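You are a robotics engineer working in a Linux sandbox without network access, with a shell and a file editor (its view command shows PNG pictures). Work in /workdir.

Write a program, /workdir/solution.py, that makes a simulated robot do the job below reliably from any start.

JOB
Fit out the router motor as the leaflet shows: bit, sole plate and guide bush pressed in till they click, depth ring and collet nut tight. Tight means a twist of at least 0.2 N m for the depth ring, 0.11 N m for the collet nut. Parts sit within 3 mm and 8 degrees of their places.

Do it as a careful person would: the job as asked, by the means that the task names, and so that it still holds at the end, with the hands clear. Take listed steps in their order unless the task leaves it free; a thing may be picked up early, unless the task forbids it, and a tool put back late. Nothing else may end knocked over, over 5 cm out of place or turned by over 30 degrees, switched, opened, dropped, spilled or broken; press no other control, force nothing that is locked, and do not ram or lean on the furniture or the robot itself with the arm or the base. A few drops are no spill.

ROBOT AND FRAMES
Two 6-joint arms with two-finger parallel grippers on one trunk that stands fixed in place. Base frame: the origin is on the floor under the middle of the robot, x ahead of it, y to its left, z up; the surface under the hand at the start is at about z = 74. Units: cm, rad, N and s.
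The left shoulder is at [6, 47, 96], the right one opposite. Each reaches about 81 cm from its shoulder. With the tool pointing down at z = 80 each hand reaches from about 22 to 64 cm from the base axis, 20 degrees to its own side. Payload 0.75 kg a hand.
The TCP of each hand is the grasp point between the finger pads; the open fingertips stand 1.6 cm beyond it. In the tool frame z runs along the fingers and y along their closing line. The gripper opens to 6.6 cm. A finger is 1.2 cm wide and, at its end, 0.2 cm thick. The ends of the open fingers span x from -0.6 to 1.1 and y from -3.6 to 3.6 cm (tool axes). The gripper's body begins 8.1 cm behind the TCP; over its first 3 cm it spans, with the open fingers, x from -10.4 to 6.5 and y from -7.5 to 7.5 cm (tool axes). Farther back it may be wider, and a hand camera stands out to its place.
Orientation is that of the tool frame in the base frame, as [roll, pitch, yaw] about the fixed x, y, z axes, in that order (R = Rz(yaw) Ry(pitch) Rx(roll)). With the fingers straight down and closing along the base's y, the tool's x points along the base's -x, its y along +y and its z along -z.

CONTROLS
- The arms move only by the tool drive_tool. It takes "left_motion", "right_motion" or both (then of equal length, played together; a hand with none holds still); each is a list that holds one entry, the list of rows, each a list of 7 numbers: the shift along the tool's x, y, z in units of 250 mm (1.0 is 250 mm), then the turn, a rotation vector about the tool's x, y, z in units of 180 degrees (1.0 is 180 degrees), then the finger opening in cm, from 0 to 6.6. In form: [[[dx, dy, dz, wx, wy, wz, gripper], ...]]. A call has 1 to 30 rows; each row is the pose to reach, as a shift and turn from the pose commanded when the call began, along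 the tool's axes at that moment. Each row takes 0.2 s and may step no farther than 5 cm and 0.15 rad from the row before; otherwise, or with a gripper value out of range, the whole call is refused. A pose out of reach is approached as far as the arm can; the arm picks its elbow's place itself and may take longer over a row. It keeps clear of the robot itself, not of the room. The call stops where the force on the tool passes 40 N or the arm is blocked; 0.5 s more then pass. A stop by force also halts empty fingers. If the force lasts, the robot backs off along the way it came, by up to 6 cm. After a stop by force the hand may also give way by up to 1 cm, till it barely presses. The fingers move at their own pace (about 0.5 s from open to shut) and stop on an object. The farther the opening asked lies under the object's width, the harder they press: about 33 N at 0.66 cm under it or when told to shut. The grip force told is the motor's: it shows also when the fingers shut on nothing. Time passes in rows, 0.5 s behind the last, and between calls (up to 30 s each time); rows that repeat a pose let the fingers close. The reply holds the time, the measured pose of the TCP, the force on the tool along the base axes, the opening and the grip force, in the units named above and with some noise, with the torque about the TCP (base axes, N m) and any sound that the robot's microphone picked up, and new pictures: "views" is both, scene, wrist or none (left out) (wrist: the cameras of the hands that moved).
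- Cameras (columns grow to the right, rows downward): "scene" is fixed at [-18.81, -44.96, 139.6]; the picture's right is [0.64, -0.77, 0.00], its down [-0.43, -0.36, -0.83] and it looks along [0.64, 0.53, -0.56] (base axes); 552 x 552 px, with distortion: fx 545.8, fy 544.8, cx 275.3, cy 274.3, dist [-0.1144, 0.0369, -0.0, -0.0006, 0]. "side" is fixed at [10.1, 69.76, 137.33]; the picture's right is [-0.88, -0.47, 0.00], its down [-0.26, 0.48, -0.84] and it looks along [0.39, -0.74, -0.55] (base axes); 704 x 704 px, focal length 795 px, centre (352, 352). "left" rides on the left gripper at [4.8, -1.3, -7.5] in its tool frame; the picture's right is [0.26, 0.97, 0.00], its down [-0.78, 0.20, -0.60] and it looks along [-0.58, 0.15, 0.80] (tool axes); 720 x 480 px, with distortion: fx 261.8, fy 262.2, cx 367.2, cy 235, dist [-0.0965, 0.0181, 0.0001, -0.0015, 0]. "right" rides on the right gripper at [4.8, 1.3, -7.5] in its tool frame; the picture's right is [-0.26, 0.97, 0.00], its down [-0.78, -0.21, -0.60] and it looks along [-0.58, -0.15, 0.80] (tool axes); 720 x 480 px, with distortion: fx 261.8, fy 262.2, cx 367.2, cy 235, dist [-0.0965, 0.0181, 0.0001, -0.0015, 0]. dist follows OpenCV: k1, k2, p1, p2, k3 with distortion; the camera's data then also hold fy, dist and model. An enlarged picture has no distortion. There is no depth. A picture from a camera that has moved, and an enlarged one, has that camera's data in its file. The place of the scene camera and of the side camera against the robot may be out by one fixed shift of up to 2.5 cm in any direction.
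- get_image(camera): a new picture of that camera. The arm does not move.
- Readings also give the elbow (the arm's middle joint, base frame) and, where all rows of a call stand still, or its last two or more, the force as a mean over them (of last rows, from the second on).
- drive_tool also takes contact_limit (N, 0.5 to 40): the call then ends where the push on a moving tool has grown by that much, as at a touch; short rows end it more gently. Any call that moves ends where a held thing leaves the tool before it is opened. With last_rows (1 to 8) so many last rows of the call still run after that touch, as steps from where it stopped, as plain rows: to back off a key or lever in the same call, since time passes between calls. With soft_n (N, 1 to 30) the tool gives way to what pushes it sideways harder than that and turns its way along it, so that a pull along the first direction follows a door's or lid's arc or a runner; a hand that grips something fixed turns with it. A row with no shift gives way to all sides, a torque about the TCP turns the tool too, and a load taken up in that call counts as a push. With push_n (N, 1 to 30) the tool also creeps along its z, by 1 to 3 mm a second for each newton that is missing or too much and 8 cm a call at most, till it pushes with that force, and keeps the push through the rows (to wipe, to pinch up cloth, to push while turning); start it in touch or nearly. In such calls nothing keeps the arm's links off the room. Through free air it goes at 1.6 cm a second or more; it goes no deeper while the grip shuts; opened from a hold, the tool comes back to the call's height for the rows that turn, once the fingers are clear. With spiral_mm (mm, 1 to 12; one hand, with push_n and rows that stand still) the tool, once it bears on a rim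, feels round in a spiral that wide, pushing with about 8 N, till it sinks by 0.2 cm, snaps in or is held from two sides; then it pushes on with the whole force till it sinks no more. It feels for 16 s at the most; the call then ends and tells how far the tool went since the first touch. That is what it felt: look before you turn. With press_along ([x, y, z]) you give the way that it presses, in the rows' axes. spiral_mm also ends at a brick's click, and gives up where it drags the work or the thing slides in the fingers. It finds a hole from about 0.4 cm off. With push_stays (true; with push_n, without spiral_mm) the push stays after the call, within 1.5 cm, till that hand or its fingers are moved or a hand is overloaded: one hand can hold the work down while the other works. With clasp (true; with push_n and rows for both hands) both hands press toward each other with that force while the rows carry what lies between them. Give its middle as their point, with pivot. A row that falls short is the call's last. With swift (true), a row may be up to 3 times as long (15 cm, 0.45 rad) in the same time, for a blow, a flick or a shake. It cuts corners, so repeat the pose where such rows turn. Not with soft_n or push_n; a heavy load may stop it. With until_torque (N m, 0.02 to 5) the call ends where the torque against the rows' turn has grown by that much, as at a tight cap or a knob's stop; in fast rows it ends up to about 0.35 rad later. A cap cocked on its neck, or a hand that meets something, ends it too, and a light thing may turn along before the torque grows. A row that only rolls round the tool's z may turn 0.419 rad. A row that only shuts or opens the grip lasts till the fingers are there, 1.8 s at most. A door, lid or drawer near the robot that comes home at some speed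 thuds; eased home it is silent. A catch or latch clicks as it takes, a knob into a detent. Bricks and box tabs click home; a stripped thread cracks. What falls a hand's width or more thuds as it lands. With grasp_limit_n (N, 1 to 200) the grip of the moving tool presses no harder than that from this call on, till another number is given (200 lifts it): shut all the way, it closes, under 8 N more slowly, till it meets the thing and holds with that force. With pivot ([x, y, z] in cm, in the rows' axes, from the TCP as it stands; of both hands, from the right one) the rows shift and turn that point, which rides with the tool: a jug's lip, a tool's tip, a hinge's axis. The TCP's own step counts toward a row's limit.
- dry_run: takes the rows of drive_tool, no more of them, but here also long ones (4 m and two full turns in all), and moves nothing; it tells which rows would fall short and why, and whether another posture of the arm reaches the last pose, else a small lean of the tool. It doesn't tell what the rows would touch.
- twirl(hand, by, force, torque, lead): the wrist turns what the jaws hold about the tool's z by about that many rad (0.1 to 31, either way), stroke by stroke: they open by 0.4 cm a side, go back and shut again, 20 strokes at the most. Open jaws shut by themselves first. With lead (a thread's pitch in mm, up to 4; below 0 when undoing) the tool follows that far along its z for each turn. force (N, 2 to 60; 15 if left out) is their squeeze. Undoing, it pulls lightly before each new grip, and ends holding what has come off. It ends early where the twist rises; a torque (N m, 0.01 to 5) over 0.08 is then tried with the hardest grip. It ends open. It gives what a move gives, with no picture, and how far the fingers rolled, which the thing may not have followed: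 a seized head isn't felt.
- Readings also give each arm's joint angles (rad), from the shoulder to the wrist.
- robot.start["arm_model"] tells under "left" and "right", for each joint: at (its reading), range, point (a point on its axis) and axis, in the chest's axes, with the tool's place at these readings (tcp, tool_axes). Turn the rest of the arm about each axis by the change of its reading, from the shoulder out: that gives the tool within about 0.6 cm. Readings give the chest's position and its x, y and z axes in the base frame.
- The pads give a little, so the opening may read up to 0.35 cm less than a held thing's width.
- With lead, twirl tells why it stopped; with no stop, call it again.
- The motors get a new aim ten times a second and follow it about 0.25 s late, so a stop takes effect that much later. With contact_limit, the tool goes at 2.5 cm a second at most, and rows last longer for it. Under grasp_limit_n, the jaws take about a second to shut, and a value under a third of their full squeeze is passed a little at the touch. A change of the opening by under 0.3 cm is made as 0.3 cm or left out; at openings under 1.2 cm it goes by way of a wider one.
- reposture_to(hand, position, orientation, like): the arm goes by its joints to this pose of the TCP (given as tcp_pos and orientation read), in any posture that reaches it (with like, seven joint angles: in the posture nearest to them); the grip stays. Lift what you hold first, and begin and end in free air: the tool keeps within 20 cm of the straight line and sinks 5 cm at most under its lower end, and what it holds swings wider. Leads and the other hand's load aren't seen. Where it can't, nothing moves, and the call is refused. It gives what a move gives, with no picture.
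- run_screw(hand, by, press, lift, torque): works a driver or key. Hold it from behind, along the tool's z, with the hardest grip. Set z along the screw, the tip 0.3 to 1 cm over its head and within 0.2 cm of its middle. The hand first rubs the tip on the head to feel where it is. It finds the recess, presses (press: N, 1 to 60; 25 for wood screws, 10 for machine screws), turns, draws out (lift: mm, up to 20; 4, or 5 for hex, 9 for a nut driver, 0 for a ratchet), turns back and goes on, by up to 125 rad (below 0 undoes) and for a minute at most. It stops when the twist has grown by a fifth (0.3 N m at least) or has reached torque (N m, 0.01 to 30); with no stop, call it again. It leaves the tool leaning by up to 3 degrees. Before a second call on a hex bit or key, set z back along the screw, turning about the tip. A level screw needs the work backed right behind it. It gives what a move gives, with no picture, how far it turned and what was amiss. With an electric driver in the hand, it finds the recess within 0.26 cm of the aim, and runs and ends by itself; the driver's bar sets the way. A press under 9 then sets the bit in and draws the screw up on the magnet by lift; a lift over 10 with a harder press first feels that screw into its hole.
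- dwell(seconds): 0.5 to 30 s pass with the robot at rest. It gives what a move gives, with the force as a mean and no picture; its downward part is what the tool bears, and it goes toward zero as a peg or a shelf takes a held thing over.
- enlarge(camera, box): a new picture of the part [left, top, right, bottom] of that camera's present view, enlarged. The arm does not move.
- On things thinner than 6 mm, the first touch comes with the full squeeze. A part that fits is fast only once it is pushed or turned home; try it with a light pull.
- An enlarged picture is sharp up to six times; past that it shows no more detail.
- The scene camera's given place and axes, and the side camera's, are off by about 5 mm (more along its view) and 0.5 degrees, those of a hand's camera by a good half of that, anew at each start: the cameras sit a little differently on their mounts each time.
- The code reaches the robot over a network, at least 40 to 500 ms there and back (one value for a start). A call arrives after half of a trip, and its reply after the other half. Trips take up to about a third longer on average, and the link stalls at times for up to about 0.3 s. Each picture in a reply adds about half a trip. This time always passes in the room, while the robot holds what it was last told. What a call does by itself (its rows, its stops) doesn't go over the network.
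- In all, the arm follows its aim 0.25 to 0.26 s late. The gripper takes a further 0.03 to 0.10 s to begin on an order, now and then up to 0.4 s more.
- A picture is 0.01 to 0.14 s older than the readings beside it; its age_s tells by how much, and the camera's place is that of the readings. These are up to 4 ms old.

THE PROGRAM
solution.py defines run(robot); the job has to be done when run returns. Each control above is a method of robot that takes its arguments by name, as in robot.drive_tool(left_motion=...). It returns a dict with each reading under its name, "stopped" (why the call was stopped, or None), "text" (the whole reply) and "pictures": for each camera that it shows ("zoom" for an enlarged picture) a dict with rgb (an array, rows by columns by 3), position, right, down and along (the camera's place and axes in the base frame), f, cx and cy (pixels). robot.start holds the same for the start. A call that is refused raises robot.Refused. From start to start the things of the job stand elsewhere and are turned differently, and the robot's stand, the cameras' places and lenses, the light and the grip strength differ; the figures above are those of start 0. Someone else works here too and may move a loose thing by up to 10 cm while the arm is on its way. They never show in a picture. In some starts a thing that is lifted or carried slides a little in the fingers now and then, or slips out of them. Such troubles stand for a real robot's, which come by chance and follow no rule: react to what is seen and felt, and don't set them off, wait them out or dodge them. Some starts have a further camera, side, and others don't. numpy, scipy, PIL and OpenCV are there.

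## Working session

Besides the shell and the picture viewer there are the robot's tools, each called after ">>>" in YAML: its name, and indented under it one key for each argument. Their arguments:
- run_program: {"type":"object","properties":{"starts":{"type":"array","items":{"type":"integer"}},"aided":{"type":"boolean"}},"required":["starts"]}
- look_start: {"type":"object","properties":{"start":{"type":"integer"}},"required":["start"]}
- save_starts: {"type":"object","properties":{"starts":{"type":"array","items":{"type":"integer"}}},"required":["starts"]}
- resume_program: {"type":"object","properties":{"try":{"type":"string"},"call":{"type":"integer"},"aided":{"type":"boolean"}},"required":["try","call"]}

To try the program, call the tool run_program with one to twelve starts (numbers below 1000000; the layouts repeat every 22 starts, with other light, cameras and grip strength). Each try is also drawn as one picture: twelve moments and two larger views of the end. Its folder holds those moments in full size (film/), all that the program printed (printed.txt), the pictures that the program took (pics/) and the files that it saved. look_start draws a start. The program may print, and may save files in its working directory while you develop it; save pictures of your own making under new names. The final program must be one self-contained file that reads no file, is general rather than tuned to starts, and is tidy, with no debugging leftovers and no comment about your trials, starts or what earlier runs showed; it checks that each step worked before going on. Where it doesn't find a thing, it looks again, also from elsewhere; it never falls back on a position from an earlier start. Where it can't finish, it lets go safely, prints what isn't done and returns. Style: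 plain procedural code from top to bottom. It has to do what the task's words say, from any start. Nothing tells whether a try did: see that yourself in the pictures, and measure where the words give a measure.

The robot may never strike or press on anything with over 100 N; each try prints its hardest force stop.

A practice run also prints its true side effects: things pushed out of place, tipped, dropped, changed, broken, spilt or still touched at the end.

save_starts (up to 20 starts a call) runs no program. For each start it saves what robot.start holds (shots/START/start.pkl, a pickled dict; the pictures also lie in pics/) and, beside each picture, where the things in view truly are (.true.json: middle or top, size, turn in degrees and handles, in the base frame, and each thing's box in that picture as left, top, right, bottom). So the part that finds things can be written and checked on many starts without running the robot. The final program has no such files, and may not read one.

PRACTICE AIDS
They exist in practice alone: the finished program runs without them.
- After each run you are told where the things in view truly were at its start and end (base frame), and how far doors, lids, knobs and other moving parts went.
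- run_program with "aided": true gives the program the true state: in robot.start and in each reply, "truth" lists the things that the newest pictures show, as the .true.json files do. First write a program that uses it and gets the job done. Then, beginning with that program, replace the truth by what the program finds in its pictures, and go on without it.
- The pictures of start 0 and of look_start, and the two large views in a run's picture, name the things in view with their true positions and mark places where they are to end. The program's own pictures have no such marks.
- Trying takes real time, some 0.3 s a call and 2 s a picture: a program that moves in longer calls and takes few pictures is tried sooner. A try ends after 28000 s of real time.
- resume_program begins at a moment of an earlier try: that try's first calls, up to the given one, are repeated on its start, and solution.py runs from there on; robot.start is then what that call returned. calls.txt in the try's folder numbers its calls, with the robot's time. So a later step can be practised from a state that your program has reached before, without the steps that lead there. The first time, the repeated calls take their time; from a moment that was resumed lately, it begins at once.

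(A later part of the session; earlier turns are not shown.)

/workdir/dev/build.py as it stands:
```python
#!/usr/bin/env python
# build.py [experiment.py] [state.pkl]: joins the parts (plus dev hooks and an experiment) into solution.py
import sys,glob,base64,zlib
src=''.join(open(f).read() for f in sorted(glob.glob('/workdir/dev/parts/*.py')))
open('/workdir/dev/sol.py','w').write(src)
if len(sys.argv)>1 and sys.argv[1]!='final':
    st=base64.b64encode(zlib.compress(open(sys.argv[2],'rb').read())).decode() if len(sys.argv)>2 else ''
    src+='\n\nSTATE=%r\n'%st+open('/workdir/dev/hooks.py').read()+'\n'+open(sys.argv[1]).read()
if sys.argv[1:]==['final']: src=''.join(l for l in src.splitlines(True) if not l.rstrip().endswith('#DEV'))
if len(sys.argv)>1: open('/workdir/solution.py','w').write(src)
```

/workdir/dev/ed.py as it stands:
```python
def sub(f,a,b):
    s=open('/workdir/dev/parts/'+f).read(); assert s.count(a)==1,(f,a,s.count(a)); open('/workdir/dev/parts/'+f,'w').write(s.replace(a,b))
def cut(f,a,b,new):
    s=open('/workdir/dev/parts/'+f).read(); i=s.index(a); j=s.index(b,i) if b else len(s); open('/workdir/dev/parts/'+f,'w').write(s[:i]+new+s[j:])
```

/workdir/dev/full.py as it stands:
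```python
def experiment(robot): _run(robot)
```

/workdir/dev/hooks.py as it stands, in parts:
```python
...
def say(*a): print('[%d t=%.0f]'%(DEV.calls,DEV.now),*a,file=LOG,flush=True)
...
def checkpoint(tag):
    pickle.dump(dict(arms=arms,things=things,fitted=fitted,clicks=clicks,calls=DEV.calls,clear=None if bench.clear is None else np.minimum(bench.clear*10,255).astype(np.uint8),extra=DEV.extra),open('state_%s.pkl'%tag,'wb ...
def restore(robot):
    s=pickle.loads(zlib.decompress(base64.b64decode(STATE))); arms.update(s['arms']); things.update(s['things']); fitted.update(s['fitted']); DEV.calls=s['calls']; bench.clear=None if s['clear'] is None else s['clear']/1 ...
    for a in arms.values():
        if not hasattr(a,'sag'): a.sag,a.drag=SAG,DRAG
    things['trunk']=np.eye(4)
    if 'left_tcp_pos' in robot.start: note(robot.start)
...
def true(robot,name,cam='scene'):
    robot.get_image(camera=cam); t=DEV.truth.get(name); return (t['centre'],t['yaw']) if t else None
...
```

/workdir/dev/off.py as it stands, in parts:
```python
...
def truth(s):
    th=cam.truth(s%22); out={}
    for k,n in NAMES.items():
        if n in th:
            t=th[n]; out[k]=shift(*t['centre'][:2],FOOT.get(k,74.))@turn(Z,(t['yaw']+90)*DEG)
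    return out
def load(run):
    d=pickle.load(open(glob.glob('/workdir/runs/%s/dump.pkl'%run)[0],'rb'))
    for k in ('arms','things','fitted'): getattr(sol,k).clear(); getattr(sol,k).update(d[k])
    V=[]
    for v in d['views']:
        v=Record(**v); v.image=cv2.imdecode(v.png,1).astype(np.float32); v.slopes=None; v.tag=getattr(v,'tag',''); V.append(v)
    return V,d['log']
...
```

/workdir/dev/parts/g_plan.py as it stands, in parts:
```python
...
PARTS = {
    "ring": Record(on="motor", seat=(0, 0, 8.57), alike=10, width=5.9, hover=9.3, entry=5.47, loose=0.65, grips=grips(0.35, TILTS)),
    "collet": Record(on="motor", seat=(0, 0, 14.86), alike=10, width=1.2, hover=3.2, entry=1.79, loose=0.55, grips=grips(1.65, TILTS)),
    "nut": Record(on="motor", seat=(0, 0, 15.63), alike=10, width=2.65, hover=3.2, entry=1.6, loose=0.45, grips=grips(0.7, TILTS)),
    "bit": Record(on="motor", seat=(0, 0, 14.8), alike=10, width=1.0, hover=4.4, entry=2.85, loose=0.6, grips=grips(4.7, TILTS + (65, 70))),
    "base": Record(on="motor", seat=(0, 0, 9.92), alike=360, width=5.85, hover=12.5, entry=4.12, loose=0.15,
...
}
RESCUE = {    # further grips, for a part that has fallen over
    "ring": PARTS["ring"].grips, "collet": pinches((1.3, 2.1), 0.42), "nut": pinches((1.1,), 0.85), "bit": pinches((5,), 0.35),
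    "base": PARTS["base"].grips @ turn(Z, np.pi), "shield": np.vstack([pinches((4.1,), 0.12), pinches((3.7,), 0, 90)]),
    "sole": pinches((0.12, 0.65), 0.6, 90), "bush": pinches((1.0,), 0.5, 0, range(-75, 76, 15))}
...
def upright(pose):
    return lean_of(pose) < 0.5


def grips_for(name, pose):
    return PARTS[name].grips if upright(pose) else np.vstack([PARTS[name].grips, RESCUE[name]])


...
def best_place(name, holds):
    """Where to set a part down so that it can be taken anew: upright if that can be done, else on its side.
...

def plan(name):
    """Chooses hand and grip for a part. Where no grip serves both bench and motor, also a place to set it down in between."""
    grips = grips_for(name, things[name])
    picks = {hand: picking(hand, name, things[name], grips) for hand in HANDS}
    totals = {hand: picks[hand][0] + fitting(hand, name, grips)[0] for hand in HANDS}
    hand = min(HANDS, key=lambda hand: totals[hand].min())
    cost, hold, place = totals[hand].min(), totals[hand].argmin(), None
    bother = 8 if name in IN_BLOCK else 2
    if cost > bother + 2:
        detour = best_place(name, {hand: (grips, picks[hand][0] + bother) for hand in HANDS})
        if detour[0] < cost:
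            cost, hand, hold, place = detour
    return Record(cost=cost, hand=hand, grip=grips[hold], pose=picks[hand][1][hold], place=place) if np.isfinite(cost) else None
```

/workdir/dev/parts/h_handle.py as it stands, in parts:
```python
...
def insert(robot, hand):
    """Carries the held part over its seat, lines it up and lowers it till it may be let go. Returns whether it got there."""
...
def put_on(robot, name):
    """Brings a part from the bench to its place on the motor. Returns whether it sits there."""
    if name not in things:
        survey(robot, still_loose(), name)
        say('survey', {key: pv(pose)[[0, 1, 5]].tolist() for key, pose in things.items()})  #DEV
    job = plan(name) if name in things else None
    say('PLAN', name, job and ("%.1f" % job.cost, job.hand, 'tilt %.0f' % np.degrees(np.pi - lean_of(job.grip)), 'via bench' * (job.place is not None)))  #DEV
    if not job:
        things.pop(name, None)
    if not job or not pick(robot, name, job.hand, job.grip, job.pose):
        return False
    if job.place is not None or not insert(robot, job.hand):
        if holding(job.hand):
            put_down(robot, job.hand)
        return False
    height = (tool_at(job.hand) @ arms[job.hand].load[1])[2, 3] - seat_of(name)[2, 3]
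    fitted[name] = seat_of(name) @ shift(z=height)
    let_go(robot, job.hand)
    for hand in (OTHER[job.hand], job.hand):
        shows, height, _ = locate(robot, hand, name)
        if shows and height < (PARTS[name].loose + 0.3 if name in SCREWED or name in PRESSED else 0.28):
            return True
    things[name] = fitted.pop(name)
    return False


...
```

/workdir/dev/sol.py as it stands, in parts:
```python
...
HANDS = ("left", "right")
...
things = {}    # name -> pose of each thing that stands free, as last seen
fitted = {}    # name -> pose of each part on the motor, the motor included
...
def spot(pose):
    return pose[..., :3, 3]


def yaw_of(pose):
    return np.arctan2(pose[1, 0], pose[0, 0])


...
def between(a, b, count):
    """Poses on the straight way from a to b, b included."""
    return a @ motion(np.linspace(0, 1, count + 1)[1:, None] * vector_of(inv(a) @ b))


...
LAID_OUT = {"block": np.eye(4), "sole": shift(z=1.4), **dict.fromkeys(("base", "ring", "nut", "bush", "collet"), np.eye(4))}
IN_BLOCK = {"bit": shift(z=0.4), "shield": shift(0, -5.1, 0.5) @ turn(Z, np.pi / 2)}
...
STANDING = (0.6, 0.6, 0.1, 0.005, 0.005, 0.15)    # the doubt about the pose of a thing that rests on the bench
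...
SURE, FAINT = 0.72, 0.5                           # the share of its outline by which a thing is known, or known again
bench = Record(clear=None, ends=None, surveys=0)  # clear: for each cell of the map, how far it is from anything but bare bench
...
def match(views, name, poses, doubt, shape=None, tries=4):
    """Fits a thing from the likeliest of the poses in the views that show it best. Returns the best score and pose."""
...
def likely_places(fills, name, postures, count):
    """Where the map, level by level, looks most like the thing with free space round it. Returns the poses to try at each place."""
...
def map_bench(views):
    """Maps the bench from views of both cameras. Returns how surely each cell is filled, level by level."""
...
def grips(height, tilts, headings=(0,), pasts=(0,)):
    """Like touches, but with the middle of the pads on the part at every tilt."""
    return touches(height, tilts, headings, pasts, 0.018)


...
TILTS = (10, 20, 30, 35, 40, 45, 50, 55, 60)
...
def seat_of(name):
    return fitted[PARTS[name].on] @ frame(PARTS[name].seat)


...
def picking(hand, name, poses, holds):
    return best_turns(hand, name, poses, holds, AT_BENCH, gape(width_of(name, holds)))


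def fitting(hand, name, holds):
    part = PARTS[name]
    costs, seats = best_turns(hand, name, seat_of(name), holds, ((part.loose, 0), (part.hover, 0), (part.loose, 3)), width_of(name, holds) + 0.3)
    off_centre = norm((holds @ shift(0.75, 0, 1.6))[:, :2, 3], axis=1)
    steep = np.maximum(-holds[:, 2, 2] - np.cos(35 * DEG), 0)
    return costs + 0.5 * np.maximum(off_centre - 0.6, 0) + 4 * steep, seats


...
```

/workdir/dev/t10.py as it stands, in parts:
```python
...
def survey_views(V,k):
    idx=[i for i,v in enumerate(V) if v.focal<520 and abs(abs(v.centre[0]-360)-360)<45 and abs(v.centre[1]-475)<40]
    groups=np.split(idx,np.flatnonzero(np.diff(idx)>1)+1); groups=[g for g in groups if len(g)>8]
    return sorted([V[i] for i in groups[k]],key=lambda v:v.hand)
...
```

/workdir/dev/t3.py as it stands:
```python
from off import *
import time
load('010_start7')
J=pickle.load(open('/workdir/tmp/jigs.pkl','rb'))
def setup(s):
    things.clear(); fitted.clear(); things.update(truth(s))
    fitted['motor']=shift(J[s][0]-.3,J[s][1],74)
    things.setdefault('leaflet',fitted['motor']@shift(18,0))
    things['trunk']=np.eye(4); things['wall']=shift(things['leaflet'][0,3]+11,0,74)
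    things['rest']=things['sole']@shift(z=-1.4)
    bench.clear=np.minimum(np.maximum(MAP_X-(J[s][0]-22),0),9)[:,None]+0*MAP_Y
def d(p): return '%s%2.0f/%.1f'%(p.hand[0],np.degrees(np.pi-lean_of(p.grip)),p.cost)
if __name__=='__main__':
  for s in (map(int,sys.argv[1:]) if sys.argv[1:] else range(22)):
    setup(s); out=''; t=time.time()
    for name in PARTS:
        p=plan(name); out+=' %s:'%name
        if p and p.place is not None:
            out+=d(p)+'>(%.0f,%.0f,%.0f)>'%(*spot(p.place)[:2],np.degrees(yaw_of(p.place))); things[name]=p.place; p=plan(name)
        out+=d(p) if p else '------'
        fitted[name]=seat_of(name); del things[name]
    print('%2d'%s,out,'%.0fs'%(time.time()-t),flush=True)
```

```bash
cd /workdir/dev; cat off.py t10.py t11.py two.sh; ls /workdir/runs | tail -30; cat /workdir/runs/036_start13/log.txt | cut -c1-220 | head -60
```

```text
import sys,pickle,re,glob,importlib
sys.path.insert(0,'/workdir/dev')
import sol
from sol import *
from plot import grid as mosaic, plot
import cam
np.set_printoptions(suppress=True,precision=3,linewidth=220)
NAMES={'collet':'collet','base':'router base','shield':'chip shield','ring':'depth ring','nut':'collet nut','bit':'template bit','sole':'sole plate','bush':'guide bush','block':'collet block','leaflet':'leaflet'}
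FOOT={'shield':74.5,'bit':74.4,'sole':75.4}
def truth(s):
    th=cam.truth(s%22); out={}
    for k,n in NAMES.items():
        if n in th:
            t=th[n]; out[k]=shift(*t['centre'][:2],FOOT.get(k,74.))@turn(Z,(t['yaw']+90)*DEG)
    return out
def load(run):
    d=pickle.load(open(glob.glob('/workdir/runs/%s/dump.pkl'%run)[0],'rb'))
    for k in ('arms','things','fitted'): getattr(sol,k).clear(); getattr(sol,k).update(d[k])
    V=[]
    for v in d['views']:
        v=Record(**v); v.image=cv2.imdecode(v.png,1).astype(np.float32); v.slopes=None; v.tag=getattr(v,'tag',''); V.append(v)
    return V,d['log']
sol.say=lambda *a:None
def pv(T): v=vector_of(T); return np.r_[v[:3].round(2),np.degrees(v[3:]).round(1)]
def bgr(v,scale=1): return cv2.resize(np.clip(v.image[:,:,::-1],0,255).astype(np.uint8),None,fx=scale,fy=scale,interpolation=cv2.INTER_CUBIC if scale>1 else cv2.INTER_AREA)
def draw(v,shape,T,screens=(),im=None,scale=1):
    if im is None: im=bgr(v,scale)
    P,uv,n=edges_in_view(v,shape,T,screens)
    if len(uv):
        o,w=changes_across(v,uv,n,4); k=(w*np.exp(-.5*o**2)).sum(1)
        for p,a in zip(uv,k): cv2.circle(im,tuple(int(x) for x in ((p+.5)*scale-.5)*16),16,(0,255,0) if a>.15 else (255,0,255),-1,cv2.LINE_AA,4)
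    return im
def save(ims,n,name='a',flip=True): cv2.imwrite('/workdir/tmp/%s.png'%name,mosaic([np.ascontiguousarray(i[::-1,::-1]) if flip else i for i in ims],n))
def show_measures(run,picks,scale=1,raw=False):
    V,log=load(run); ims=[]
    M=[l for l in log if l['kind']=='measure']
    for k in picks:
        l=M[k]; fitted.clear(); fitted.update(l['fitted']); st=stack(); F=[(finger_shape(o),T) for o,T in l['fingers']]
        for i,P in zip(l['views'],l['poses']):
            v=V[i]; v.pose=P
            if raw: ims.append(bgr(v,scale)); continue
            im=draw(v,st,fitted['motor'],F+[(SHAPES[l['name']],l['pose'])],scale=scale)
            ims.append(draw(v,SHAPES[l['name']],l['pose'],F+[(st,fitted['motor'])],im,scale))
    save(ims,2)
def edge_offsets(run,picks=None,name=None,shape=None,refit=True,reach=8):
    """per-edge signed offsets (cm) between model and picture, by parameter"""
    V,log=load(run); M=[l for l in log if l['kind']=='measure' and (name is None or l['name']==name)]
    out=[]
    for l in (M if picks is None else [M[k] for k in picks]):
        fitted.clear(); fitted.update(l['fitted']); st=stack(); F=[(finger_shape(o),T) for o,T in l['fingers']]
        vs=[]
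        for i,P in zip(l['views'],l['poses']): v=V[i]; v.pose=P; vs.append(v)
        out.append((vs,l['pose'],F+[(st,fitted['motor'])]))
    return out
def tune(cases,make,x0,steps,rounds=3):
    x=np.array(x0,float)
    def score(x):
        sh=make(*x); return np.mean([fit(vs,sh,T,(.1,.1,.1,.03,.03,.03),6,sc)[1] for vs,T,sc in cases])
    best=score(x); print(x,best)
    for r in range(rounds):
        for j,st in enumerate(steps):
            for sg in (1,-1):
                while st:
                    y=x.copy(); y[j]+=sg*st/1.6**r; s=score(y)
                    if s>best+1e-4: x,best=y,s
                    else: break
        print(x,best)
    return x
from off import *
T={'collet':'collet','base':'router base','shield':'chip shield','ring':'depth ring','nut':'collet nut','bit':'template bit','sole':'sole plate','bush':'guide bush'}
def survey_views(V,k):
    idx=[i for i,v in enumerate(V) if v.focal<520 and abs(abs(v.centre[0]-360)-360)<45 and abs(v.centre[1]-475)<40]
    groups=np.split(idx,np.flatnonzero(np.diff(idx)>1)+1); groups=[g for g in groups if len(g)>8]
    return sorted([V[i] for i in groups[k]],key=lambda v:v.hand)
def maps(views,levels):
    masks=sum((bare_bench([v for v in views if v.hand==h]) for h in HANDS),[])
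    return {l:filled(views,masks,l) for l in levels}
if __name__=='__main__':
    ims=[]
    for run,k in (('036_start13',0),('036_start20',0),('037_start14',1),('037_start17',1)):
        V,log=load(run); F=maps(survey_views(V,k),(0.3,1.1,2.5))
        im=(np.dstack([F[2.5],F[1.1],F[0.3]])*255).astype(np.uint8)[::-1,::-1]
        ims.append(cv2.resize(im,None,fx=1.3,fy=1.3))
    save(ims,2,flip=False)
# offline: recognise dropped parts
from t10 import *
import time
def cases(s):
    V,log=load('037_start%d'%s); tr=[l for l in log if l['kind']=='truth'][0]['truth']
    views=survey_views(V,1); first=[l for l in log if l['kind']=='survey'][0]['things']
    things.clear(); things['trunk']=np.eye(4); things['rest']=first['rest']; fills=map_bench(views)
    sc,things['block']=match(views,'block',likely_places(fills,'block',[np.eye(4)],1)[0],STANDING)
    return V,log,tr,views,fills
if __name__=='__main__':
  names_all=list(T); RAD=dict(ring=2.9,collet=1.2,nut=1.4,bit=2.5,base=5,shield=2.8,sole=4.2,bush=1.45); names=sys.argv[1].split(','); ims=[]
  for s in (8,11,13,14,15,16,17,18,19,21):
    V,log,tr,views,fills=cases(s)
    OFF=(spot(things['block'])-tr['collet block']['centre'])[:2]
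    for name in names:
        t=tr[T[name]]; c=np.array(t['centre']); t0=time.time()
        close=[V[l['view']] for l in log if l['kind']=='close' and l['name']==name]
        if not close: continue
        for o in names_all:
            things.pop('x'+o,None)
            if o!=name and tr[T[o]]['centre'][2]>70:
                SHAPES['x'+o]=shape([],[drum(RAD[o],0,tr[T[o]]['foot_top_z'][1]-74)]); things['x'+o]=shift(*tr[T[o]]['centre'][:2],74)@shift(*OFF)
        ALL=([LAID_OUT[name]] if name in LAID_OUT else [])+FALLEN[name]; places=likely_places(fills,name,ALL,10)
        for o in names_all: things.pop('x'+o,None)
        d=[min(norm(apply(p,SHAPES[name].middle)[:2]-c[:2]) for p in P) for P in places]; k=int(np.argmin(d))
        far=[match(views,name,P,STANDING)[0] for P in places[:3]+[places[k]]]
        each=[match(close,name,[places[k][0]@inv(headed(name,ALL)[0])@q for q in headed(name,[p])],STANDING)[0] for p in ALL]
        sc,pose=recognise(close,name,places[k])
        print(s,name,'true z %.1f tilt %d | rank %d d %.1f far'%(c[2],t['tilt'],k,d[k]),np.round(far,2),'each',np.round(each,2),'=> %.2f tilt %.0f err'%(sc,np.degrees(lean_of(pose))),(apply(pose,SHAPES[name].middle)-c).round(1),'%.0fs'%(time.time()-t0),flush=True)
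        v=close[0]; sh=SLIT_COLLET if name=='collet' else SHAPES[name]; p=slide(v,sh,pose,0.6)[0]; p=fit([v],sh,p,STANDING,10)[0]
        im=draw(v,sh,p); top=pixels(v,apply(p,SHAPES[name].middle*2)); cv2.circle(im,tuple(top.astype(int).tolist()),7,(0,0,255),-1)
        im=cv2.resize(im[30:450,150:570][::-1,::-1].copy(),(280,280),interpolation=cv2.INTER_AREA); cv2.putText(im,'%d %.2f'%(s,sc),(3,14),0,0.5,(255,255,255)); ims.append(im)
  save(ims,5,sys.argv[2] if sys.argv[2:] else 'a',flip=False)
(python t11.py $1 a > ../tmp/a.txt 2>&1 &  python t11.py $2 b > ../tmp/b.txt 2>&1; wait); cat ../tmp/a.txt ../tmp/b.txt; python -c "
import cv2,numpy as np;cv2.imwrite('/workdir/tmp/a.png',np.vstack([cv2.imread('/workdir/tmp/%s.png'%k) for k in 'ab']))"
031_start0
032_start0
033_start1
033_start2
033_start3
033_start4
034_start0
035_start13
036_start1
036_start10
036_start12
036_start13
036_start2
036_start20
036_start4
036_start5
036_start6
036_start7
036_start8
036_start9
037_start11
037_start13
037_start14
037_start15
037_start16
037_start17
037_start18
037_start19
037_start21
037_start8
[34 t=70] calibrated [52.31  4.1  73.82  0.    0.    0.1 ]
[71 t=113] survey {'trunk': [0.0, 0.0, 0.0], 'leaflet': [72.62, -6.18, 2.1], 'wall': [83.8, 0.0, 0.0], 'block': [52.2, -19.46, 4.0], 'sole': [58.53, 22.54, 29.9], 'ring': [54.87, 36.26, -0.0], 'base': [43.11, 20.18, 68.6
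[71 t=113] PLAN ring ('0.6', 'left', 'tilt 40', '')
[73 t=120] look 0.59 [-0.1   0.01  0.19  0.    0.    0.  ]
[75 t=122] look 0.62 [ 0.02  0.02 -0.02  0.    0.    0.  ]
[85 t=132] gripped 5.74 33.1 [-0.08 -0.12 -0.06  0.2  -0.   -0.5 ]
[87 t=134] load 0.67 (0.67) open 5.74 slip [ 0.09 -0.1   0.01 -0.1  -0.   -0.  ] at  []
[87 t=134] insert ring left [0.669] heading 341 True
[91 t=143] load 0.66 (0.66) open 5.74 slip [ 0.   -0.   -0.11 -0.2   0.2   0.  ] at [ -0.01   0.16   8.76   0.1    0.5  -20.1 ] [(0.78, array([-0.03,  0.04,  0.08])), (0.79, array([-0.03, -0.1 ,  0.09]))]
[94 t=145] load 0.64 (0.64) open 5.74 slip [ 0.    0.    0.01  0.2  -0.1  -0.  ] at [  0.01  -0.08   6.52   0.1   -0.2  -20.  ] [(0.75, array([-0.01,  0.02,  0.08])), (0.79, array([-0.02, -0.04,  0.04]))]
[105 t=156] short 0.02 [[0.0, -2.0, 1.0, 0.0, 3.0, -1.0, -5.0, -5.0, 1.0, -1.0], [3.0, 1.0, -3.0, -6.0, -8.0, -8.0, -3.0, -4.0, -6.0, -5.0]] [-0.6  0.9 -0.1]
[126 t=173] height 0.59 [-1.  0.  2.]
[128 t=173] load 0.59 (0.59) open 5.74 slip [ 0.   -0.02 -0.01 -0.3  -0.3  -0.  ] at [  0.02  -0.01   0.58  -0.2   -0.3  -19.7 ] [(0.82, array([0.01, 0.02, 0.05])), (0.81, array([-0.01, -0.06,  0.02]))]
[131 t=177] locate ring right 0.65 [ 0.03 -0.02  0.58 -0.4  -0.5  -0.  ] 0.79 [-0.02 -0.07  0.03]
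[131 t=177] checkpoint ring_on
[131 t=177] stroke left [ 40.  10. -95.]
[134 t=184] locate ring left 0.61 [-0.04  0.    0.62  0.1   0.   -0.  ] 0.83 [-0.01  0.01  0.02]
[145 t=201] open 5.81: 0.08 -0.02 0.01 0.12 0.17 open 5.81
[149 t=208] locate ring left 0.61 [-0.04  0.    0.53  0.1   0.   -0.  ] 0.82 [-0.03  0.01  0.05]
[162 t=227] open 5.82: 0.11 0.05 0.12 0.14 0.14 open 5.81
[166 t=234] locate ring left 0.61 [-0.03 -0.01  0.45  0.   -0.1  -0.  ] 0.83 [-0.02  0.05  0.06]
[180 t=254] open 5.81: -0.01 -0.03 0.12 0.15 0.16 open 5.81
[184 t=261] locate ring left 0.60 [-0.04 -0.01  0.36 -0.   -0.1  -0.  ] 0.83 [-0.    0.03  0.05]
[200 t=282] open 5.76: 0.07 0.06 0.04 0.14 0.11 open 5.75
[204 t=289] locate ring left 0.60 [-0.03 -0.01  0.27  0.1  -0.   -0.  ] 0.83 [-0.04  0.03  0.05]
[218 t=309] open 5.71: 0.15 0.02 -0.12 -0.02 0.05 open 5.70
[222 t=315] locate ring left 0.60 [-0.04 -0.01  0.18  0.1   0.1  -0.  ] 0.84 [-0.01  0.05  0.06]
[235 t=336] open 5.70: 0.09 0.06 -0.00 0.15 0.12 0.02 0.10 open 5.70
[239 t=343] locate ring left 0.59 [-0.03 -0.01  0.09 -0.1  -0.1  -0.  ] 0.84 [-0.04  0.05  0.05]
[256 t=368] open 5.78: 0.14 0.14 0.05 0.11 0.10 0.03 -0.15 0.34 0.32 0.56 open 5.70
[260 t=374] locate ring left 0.58 [-0.04  0.    0.02  0.1  -0.1  -0.  ] 0.84 [-0.03  0.04  0.04]
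[270 t=385] open 5.78: 1.07 open 5.70
[273 t=389] checkpoint ring
[273 t=389] PLAN collet ('2.4', 'right', 'tilt 40', '')
[276 t=394] look 0.57 [-0.21 -0.01 -0.64  0.    0.   -0.  ]
[278 t=396] look 0.55 [ 0.01  0.01 -0.07  0.    0.    0.  ]
[290 t=408] gripped 1.51 33.2 [ 0.03 -0.05 -0.04  0.   -0.    0.6 ]
[336 t=472] survey {'trunk': [0.0, 0.0, 0.0], 'leaflet': [72.62, -6.18, 2.1], 'wall': [83.8, 0.0, 0.0], 'rest': [58.53, 22.54, 29.9], 'block': [52.2, -19.45, 4.0], 'sole': [58.52, 22.54, 29.9], 'base': [43.09, 20.15, 68.
[336 t=472] PLAN collet ('2.1', 'right', 'tilt 45', '')
[339 t=481] look 0.58 [-0.76  0.04 -0.83  0.    0.   -0.  ]
[341 t=482] look 0.51 [-0.17  0.02  0.01  0.    0.   -0.  ]
[350 t=492] gripped 1.58 33.1 [ 0.08  0.07 -0.02 -0.3   0.5  -0.3 ]
[392 t=546] survey {'trunk': [0.0, 0.0, 0.0], 'leaflet': [72.62, -6.18, 2.1], 'wall': [83.8, 0.0, 0.0], 'rest': [58.53, 22.54, 29.9], 'block': [52.19, -19.44, 4.0], 'sole': [58.53, 22.54, 29.9], 'base': [43.12, 20.18, 68
[392 t=546] PLAN collet ('2.3', 'right', 'tilt 40', '')
[395 t=554] look 0.53 [-0.21  0.02 -0.62  0.    0.   -0.  ]
[397 t=556] look 0.53 [ 0.04 -0.   -0.12  0.    0.    0.  ]
[406 t=566] gripped 1.52 32.9 [0.01 0.06 0.   0.1  0.   0.3 ]
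[448 t=616] survey {'trunk': [0.0, 0.0, 0.0], 'leaflet': [72.62, -6.18, 2.1], 'wall': [83.8, 0.0, 0.0], 'rest': [58.53, 22.54, 29.9], 'block': [52.22, -19.44, 4.0], 'sole': [58.51, 22.53, 29.9], 'base': [43.09, 20.14, 68
[448 t=616] PLAN collet None
[448 t=616] PLAN collet None
[448 t=616] PLAN collet None
[448 t=616] PLAN collet None
[449 t=633] end, real 436 s
```

```bash
cd /workdir/dev; grep survey /workdir/runs/036_start13/log.txt | head -2; python -c "
from off import *
for k,t in cam.truth(13).items(): print(k,t['centre'],t['yaw'],t.get('size'))
J=pickle.load(open('/workdir/tmp/jigs.pkl','rb')); print(J)
"; ls /workdir/runs/036_start13 /workdir/shots/13 /workdir/shots/13/pics
```

```text
[71 t=113] survey {'trunk': [0.0, 0.0, 0.0], 'leaflet': [72.62, -6.18, 2.1], 'wall': [83.8, 0.0, 0.0], 'block': [52.2, -19.46, 4.0], 'sole': [58.53, 22.54, 29.9], 'ring': [54.87, 36.26, -0.0], 'base': [43.11, 20.18, 68.6], 'nut': [36.6, 5.01, -0.0], 'bush': [37.67, -20.85, -0.0], 'collet': [37.38, -20.87, 0.0], 'rest': [58.53, 22.54, 29.9], 'bit': [52.2, -19.46, 4.0], 'shield': [52.55, -24.55, 94.0]}
[336 t=472] survey {'trunk': [0.0, 0.0, 0.0], 'leaflet': [72.62, -6.18, 2.1], 'wall': [83.8, 0.0, 0.0], 'rest': [58.53, 22.54, 29.9], 'block': [52.2, -19.45, 4.0], 'sole': [58.52, 22.54, 29.9], 'base': [43.09, 20.15, 68.6], 'nut': [36.67, 4.96, -0.0], 'bush': [37.79, -20.99, -0.0], 'collet': [37.61, -20.64, 0.0], 'bit': [52.2, -19.45, 4.0], 'shield': [52.56, -24.53, 94.0]}
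collet [52.3, 12.9, 75.3] -55.0 [1.2, 1.1, 2.6]
router base [43.4, 20.1, 78.8] -21.0 [9.0, 5.8, 9.6]
chip shield [52.7, -24.6, 76.9] 4.0 [4.6, 0.3, 4.8]
depth ring [55.2, 36.1, 74.7] 11.0 [5.9, 5.8, 1.4]
collet nut [36.8, 5.0, 75.1] 156.0 [2.7, 2.6, 2.2]
template bit [52.3, -19.6, 77.6] -86.0 [1.0, 1.0, 6.4]
sole plate [58.8, 22.4, 75.8] -60.0 [9.0, 5.8, 0.8]
guide bush [37.9, -21.0, 74.7] -3.0 [2.9, 2.9, 1.4]
sole rest [58.8, 22.4, 74.7] -60.0 [7.0, 7.0, 1.4]
collet block [52.3, -19.6, 74.9] -86.0 [15.0, 7.0, 1.8]
{0: array([47.686,  0.587, -0.161]), 1: array([45.502,  8.504,  0.327]), 2: array([48.108,  0.534, -0.019]), 3: array([47.699, -2.475,  0.237]), 4: array([43.94 , -0.818,  0.301]), 5: array([50.465,  4.745, -0.139]), 6: array([48.186, -0.988,  0.443]), 7: array([53.425,  7.941,  0.055]), 8: array([43.029,  9.625,  0.224]), 9: array([42.748, -1.846,  0.29 ]), 10: array([53.213,  2.491, -0.077]), 11: array([47.76 , -1.823, -0.092]), 12: array([58.425,  3.062, -0.283]), 13: array([52.362,  5.041, -0.209]), 14: array([46.064,  3.389,  0.121]), 15: array([40.538, 10.26 , -0.472]), 16: array([47.384,  0.515,  0.286]), 17: array([48.234, -1.46 ,  0.399]), 18: array([49.033,  4.728, -0.02 ]), 19: array([47.497, -3.849, -0.24 ]), 20: array([53.863, -0.179,  0.204]), 21: array([51.465, -4.706,  0.055])}
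/workdir/runs/036_start13:
calls.txt
dump.pkl
film
film.png
log.txt
pics
printed.txt
solution.py
state_ring.pkl
state_ring_on.pkl

/workdir/shots/13:
pics
start.pkl

/workdir/shots/13/pics:
000_left.json
000_left.png
000_left.true.json
000_right.json
000_right.png
000_right.true.json
000_scene.json
000_scene.png
000_scene.true.json
000_side.json
000_side.png
000_side.true.json
```

```bash
cd /workdir/dev; python -c "
import cv2,json
im=cv2.imread('/workdir/shots/13/pics/000_side.png')
d=json.load(open('/workdir/shots/13/pics/000_side.true.json'))
print(d if not isinstance(d,dict) else list(d)[:5])
cv2.imwrite('/workdir/tmp/a.png',cv2.resize(im[200:550,100:500],None,fx=2.5,fy=2.5,interpolation=cv2.INTER_CUBIC))
" | cut -c1-1500
```

```text
['time_s', 'things']
```

View /workdir/tmp/a.png

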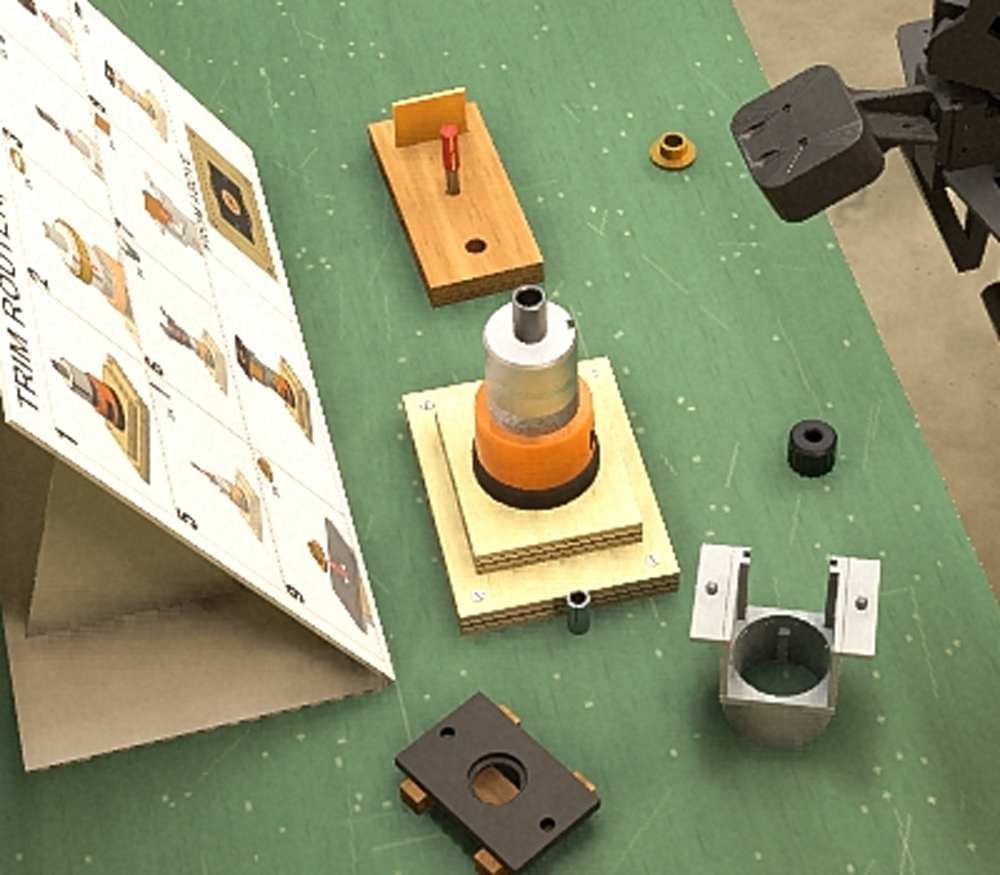

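```bash
cd /workdir/dev; cat > t12.py <<'E'
from t3 import *
J[13]=np.array([52.8,4.0]); setup(13)
fitted['ring']=seat_of('ring'); del things['ring']
name='collet'
for h in (1.65,1.9,2.05):
  for past in (0,-.2):
    G=grips(h,TILTS,pasts=(past,))
    for hand in HANDS:
        c,p=picking(hand,name,things[name],G)
        print(h,past,hand,c.round(1),[round(np.degrees(yaw_of(x))) for x in p],fitting(hand,name,G)[0].round(1))
E
python t12.py
```

```text
1.65 0 left [inf inf 2.2 inf inf inf inf inf inf] [35, 35, -115, 35, 35, 35, 35, 35, 35] [inf 2.6 1.4 1.2 1.1 1.1 1.1 1.1 1.1]
1.65 0 right [inf inf inf inf inf inf inf inf inf] [35, 35, 35, 35, 35, 35, 35, 35, 35] [inf inf inf 2.1 1.3 1.1 1.1 1.1 1.1]
1.65 -0.2 left [inf inf 2.2 inf inf inf inf inf inf] [35, 35, -115, 35, 35, 35, 35, 35, 35] [inf 2.5 1.4 1.2 1.1 1.1 1.1 1.1 1.1]
1.65 -0.2 right [inf inf inf inf inf inf inf inf inf] [35, 35, 35, 35, 35, 35, 35, 35, 35] [inf inf inf 2.  1.3 1.1 1.1 1.1 1.1]
1.9 0 left [2.4 2.3 2.2 3.5 inf inf inf inf inf] [-35, -15, -115, -125, 35, 35, 35, 35, 35] [inf 2.  0.7 0.5 0.5 0.5 0.5 0.5 0.5]
1.9 0 right [inf inf inf inf inf inf inf inf inf] [35, 35, 35, 35, 35, 35, 35, 35, 35] [inf inf inf 1.5 0.7 0.5 0.5 0.5 0.5]
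1.9 -0.2 left [2.3 2.3 1.5 3.5 inf inf inf inf inf] [-45, -15, -115, -125, 35, 35, 35, 35, 35] [inf 1.9 0.7 0.5 0.5 0.5 0.5 0.5 0.5]
1.9 -0.2 right [inf inf inf inf inf inf inf inf inf] [35, 35, 35, 35, 35, 35, 35, 35, 35] [inf inf inf 1.4 0.7 0.5 0.5 0.5 0.5]
2.05 0 left [1.8 1.7 1.8 3.3 inf inf inf inf inf] [-35, -15, -115, -125, 35, 35, 35, 35, 35] [inf 1.8 0.5 0.3 0.3 0.3 0.2 0.2 0.2]
2.05 0 right [inf inf inf inf inf inf inf inf inf] [35, 35, 35, 35, 35, 35, 35, 35, 35] [inf inf inf 1.3 0.5 0.3 0.2 0.2 0.2]
2.05 -0.2 left [1.8 1.7 1.5 3.2 inf inf inf inf inf] [-35, -15, -115, -125, 35, 35, 35, 35, 35] [inf 1.7 0.5 0.3 0.3 0.3 0.2 0.2 0.2]
2.05 -0.2 right [inf inf inf inf inf inf inf inf inf] [35, 35, 35, 35, 35, 35, 35, 35, 35] [inf inf inf 1.2 0.4 0.3 0.2 0.2 0.2]
```

```bash
cd /workdir/dev; cat > /tmp/e.py <<'E'
import sys; sys.path.insert(0,'/workdir/dev')
from ed import *
f='parts/g_plan.py'
s=open(f).read()
i=s.index('def plan(name):')
s=s[:i]+'''def plan(name, grips):
    """Chooses hand and grip for a part. Where no grip serves both bench and motor, also a place to set it down in between."""
    picks = {hand: picking(hand, name, things[name], grips) for hand in HANDS}
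    totals = {hand: picks[hand][0] + fitting(hand, name, grips)[0] for hand in HANDS}
    hand = min(HANDS, key=lambda hand: totals[hand].min())
    cost, hold, place = totals[hand].min(), totals[hand].argmin(), None
    bother = 8 if name in IN_BLOCK else 2
    if cost > bother + 2:
        detour = best_place(name, {hand: (grips, picks[hand][0] + bother) for hand in HANDS})
        if detour[0] < cost:
            cost, hand, hold, place = detour
    return Record(cost=cost, hand=hand, grip=grips[hold], pose=picks[hand][1][hold], place=place) if np.isfinite(cost) else None
'''
s=s.replace('''def grips_for(name, pose):
    return PARTS[name].grips if upright(pose) else np.vstack([PARTS[name].grips, RESCUE[name]])
''','''def all_grips(name):
    return np.vstack([PARTS[name].grips, RESCUE[name]])


def grips_for(name, pose):
    return PARTS[name].grips if upright(pose) else all_grips(name)
''').replace("# further grips, for a part that has fallen over","# further grips, for a part that has fallen over or is hemmed in")
open(f,'w').write(s)
sub('parts/h_handle.py',"job = plan(name) if name in things else None","job = name in things and (plan(name, grips_for(name, things[name])) or plan(name, all_grips(name)))")
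E
python /tmp/e.py; sed -i 's/p=plan(name)/p=plan(name,grips_for(name,things[name])) or plan(name,all_grips(name))/g' t3.py; python build.py; python t3.py 13
cat > t13.py <<'E'
# offline: first survey identification
from t10 import *
import time
for run in sys.argv[1:]:
    V,log=load(run); s=int(run.split('start')[-1]); views=survey_views(V,0); m=fitted['motor']; fitted.clear(); fitted['motor']=m
    things.clear(); things['trunk']=np.eye(4); t0=time.time(); fills=map_bench(views); tr=truth(s); out=''
    for name in LAID_OUT:
        sc=[]
        for poses in likely_places(fills,name,[LAID_OUT[name]],3):
            score,pose=match(views,name,poses,STANDING); sc.append('%.2f/%.1f'%(score,norm(spot(pose)-spot(tr[name]))))
            if score>SURE: things[name]=pose; break
        out+=' %s '%name+','.join(sc)
    print(run,out,'%.0fs'%(time.time()-t0),flush=True)
E
(python t13.py $(cd ../runs; ls -d 036*) > /tmp/a.txt 2>&1 & python t13.py $(cd ../runs; ls -d 037*) > /tmp/b.txt 2>&1; wait); cat /tmp/a.txt /tmp/b.txt
```

```text
13  ring:l40/0.6 collet:l15/4.8>(38,14,-150)>l40/1.2 nut:r50/0.6 bit:r50/0.0 base:l50/1.0 shield:r50/0.8 sole:l45/2.8 bush:r50/1.3 4s
036_start1  block 0.86/0.7 sole 0.78/1.3 base 0.80/1.1 ring 0.81/0.8 nut 0.79/1.0 bush 0.80/0.9 collet 0.82/0.8 5s
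036_start10  block 0.79/0.6 sole 0.81/0.4 base 0.35/19.8,0.77/0.4 ring 0.78/0.4 nut 0.79/0.4 bush 0.77/0.4 collet 0.86/0.4 6s
036_start12  block 0.83/0.5 sole 0.81/0.7 base 0.79/0.6 ring 0.81/0.6 nut 0.81/0.5 bush 0.81/0.5 collet 0.83/0.5 6s
036_start13  block 0.83/0.3 sole 0.79/0.4 base 0.80/0.3 ring 0.77/0.4 nut 0.80/0.3 bush 0.76/0.3 collet 0.79/0.3 6s
036_start2  block 0.84/0.6 sole 0.79/0.7 base 0.35/21.1,0.77/0.9 ring 0.79/0.6 nut 0.82/0.5 bush 0.80/0.5 collet 0.84/0.4 6s
036_start20  block 0.82/0.6 sole 0.79/0.5 base 0.38/20.6,0.79/0.6 ring 0.79/0.6 nut 0.78/0.6 bush 0.74/0.7 collet 0.73/0.6 6s
036_start4  block 0.82/0.2 sole 0.78/0.2 base 0.30/15.3,0.78/0.2 ring 0.77/0.2 nut 0.82/0.2 bush 0.76/0.1 collet 0.86/0.2 6s
036_start5  block 0.84/0.3 sole 0.77/0.4 base 0.37/14.2,0.79/8.4 ring 0.74/0.4 nut 0.79/0.4 bush 0.75/0.3 collet 0.80/0.3 6s
036_start6  block 0.82/0.1 sole 0.80/0.2 base 0.37/18.9,0.76/0.1 ring 0.78/0.2 nut 0.81/0.2 bush 0.79/0.3 collet 0.83/0.1 6s
036_start7  block 0.83/0.4 sole 0.79/0.5 base 0.42/10.3,0.79/0.4 ring 0.77/0.5 nut 0.80/0.4 bush 0.82/0.3 collet 0.83/0.4 6s
Traceback (most recent call last):
  File "/workdir/dev/t13.py", line 5, in <module>
    V,log=load(run); s=int(run.split('start')[-1]); views=survey_views(V,0); m=fitted['motor']; fitted.clear(); fitted['motor']=m
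                                                          ~~~~~~~~~~~~^^^^^
  File "/workdir/dev/t10.py", line 6, in survey_views
    return sorted([V[i] for i in groups[k]],key=lambda v:v.hand)
                                 ~~~~~~^^^
IndexError: list index out of range
037_start11  block 0.84/0.6 sole 0.79/0.7 base 0.33/30.7,0.82/0.4 ring 0.78/0.7 nut 0.79/0.4 bush 0.80/0.5 collet 0.85/0.4 7s
037_start13  block 0.83/0.3 sole 0.81/0.4 base 0.80/8.5 ring 0.78/0.4 nut 0.80/0.2 bush 0.75/0.3 collet 0.78/0.3 6s
037_start14  block 0.82/0.6 sole 0.80/0.6 base 0.37/11.5,0.78/0.5 ring 0.76/0.7 nut 0.81/0.5 bush 0.76/0.3 collet 0.84/0.4 6s
037_start15  block 0.85/0.3 sole 0.79/0.6 base 0.31/19.4,0.77/0.5 ring 0.78/0.4 nut 0.80/0.5 bush 0.80/0.4 collet 0.00/31.8,0.82/0.3 6s
037_start16  block 0.84/0.5 sole 0.78/0.6 base 0.37/19.4,0.72/0.3 ring 0.78/0.6 nut 0.58/12.5,0.78/0.4 bush 0.75/0.6 collet 0.83/0.5 6s
037_start17  block 0.83/0.4 sole 0.80/0.4 base 0.35/24.5,0.79/0.4 ring 0.79/0.4 nut 0.81/0.5 bush 0.78/0.5 collet 0.84/0.4 6s
037_start18  block 0.83/0.8 sole 0.80/0.4 base 0.36/18.1,0.78/0.5 ring 0.79/0.4 nut 0.78/0.6 bush 0.80/0.6 collet 0.84/0.5 6s
037_start19  block 0.82/0.7 sole 0.77/0.8 base 0.78/0.6 ring 0.78/0.6 nut 0.78/0.4 bush 0.80/0.5 collet 0.82/0.5 5s
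037_start21  block 0.84/0.3 sole 0.77/0.2 base 0.79/0.2 ring 0.81/0.1 nut 0.83/0.2 bush 0.83/0.3 collet 0.84/0.1 5s
037_start8  block 0.79/0.7 sole 0.77/0.7 base 0.33/34.7,0.77/0.5 ring 0.75/0.6 nut 0.78/0.5 bush 0.80/0.6 collet 0.81/0.6 6sTraceback (most recent call last):
  File "/tmp/e.py", line 29, in <module>
    sub('parts/h_handle.py',"job = plan(name) if name in things else None","job = name in things and (plan(name, grips_for(name, things[name])) or plan(name, all_grips(name)))")
    ~~~^^^^^^^^^^^^^^^^^^^^^^^^^^^^^^^^^^^^^^^^^^^^^^^^^^^^^^^^^^^^^^^^^^^^^^^^^^^^^^^^^^^^^^^^^^^^^^^^^^^^^^^^^^^^^^^^^^^^^^^^^^^^^^^^^^^^^^^^^^^^^^^^^^^^^^^^^^^^^^^^^^^^^^^^^^
  File "/workdir/dev/ed.py", line 2, in sub
    s=open('/workdir/dev/parts/'+f).read(); assert s.count(a)==1,(f,a,s.count(a)); open('/workdir/dev/parts/'+f,'w').write(s.replace(a,b))
      ~~~~^^^^^^^^^^^^^^^^^^^^^^^^^
FileNotFoundError: [Errno 2] No such file or directory: '/workdir/dev/parts/parts/h_handle.py'
```

```bash
cd /workdir/dev; python -c "
from ed import *
sub('h_handle.py','job = plan(name) if name in things else None','job = name in things and (plan(name, grips_for(name, things[name])) or plan(name, all_grips(name)))')
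sub('h_handle.py','say(\'PLAN\', name, job and (','say(\'PLAN\', name, job and (')
"; python - <<'E'
import re
s=open('/workdir/dev/hooks.py').read()
s=s.replace("clear=None if bench.clear is None else np.minimum(bench.clear*10,255).astype(np.uint8),","clear=None if bench.clear is None else np.minimum(bench.clear*10,255).astype(np.uint8),ends=bench.ends,surveys=bench.surveys,")
s=s.replace("DEV.extra=s['extra'];","DEV.extra=s['extra']; bench.ends=s.get('ends'); bench.surveys=s.get('surveys',1);")
open('/workdir/dev/hooks.py','w').write(s)
E
python build.py full.py
```

```text
(no output)
```

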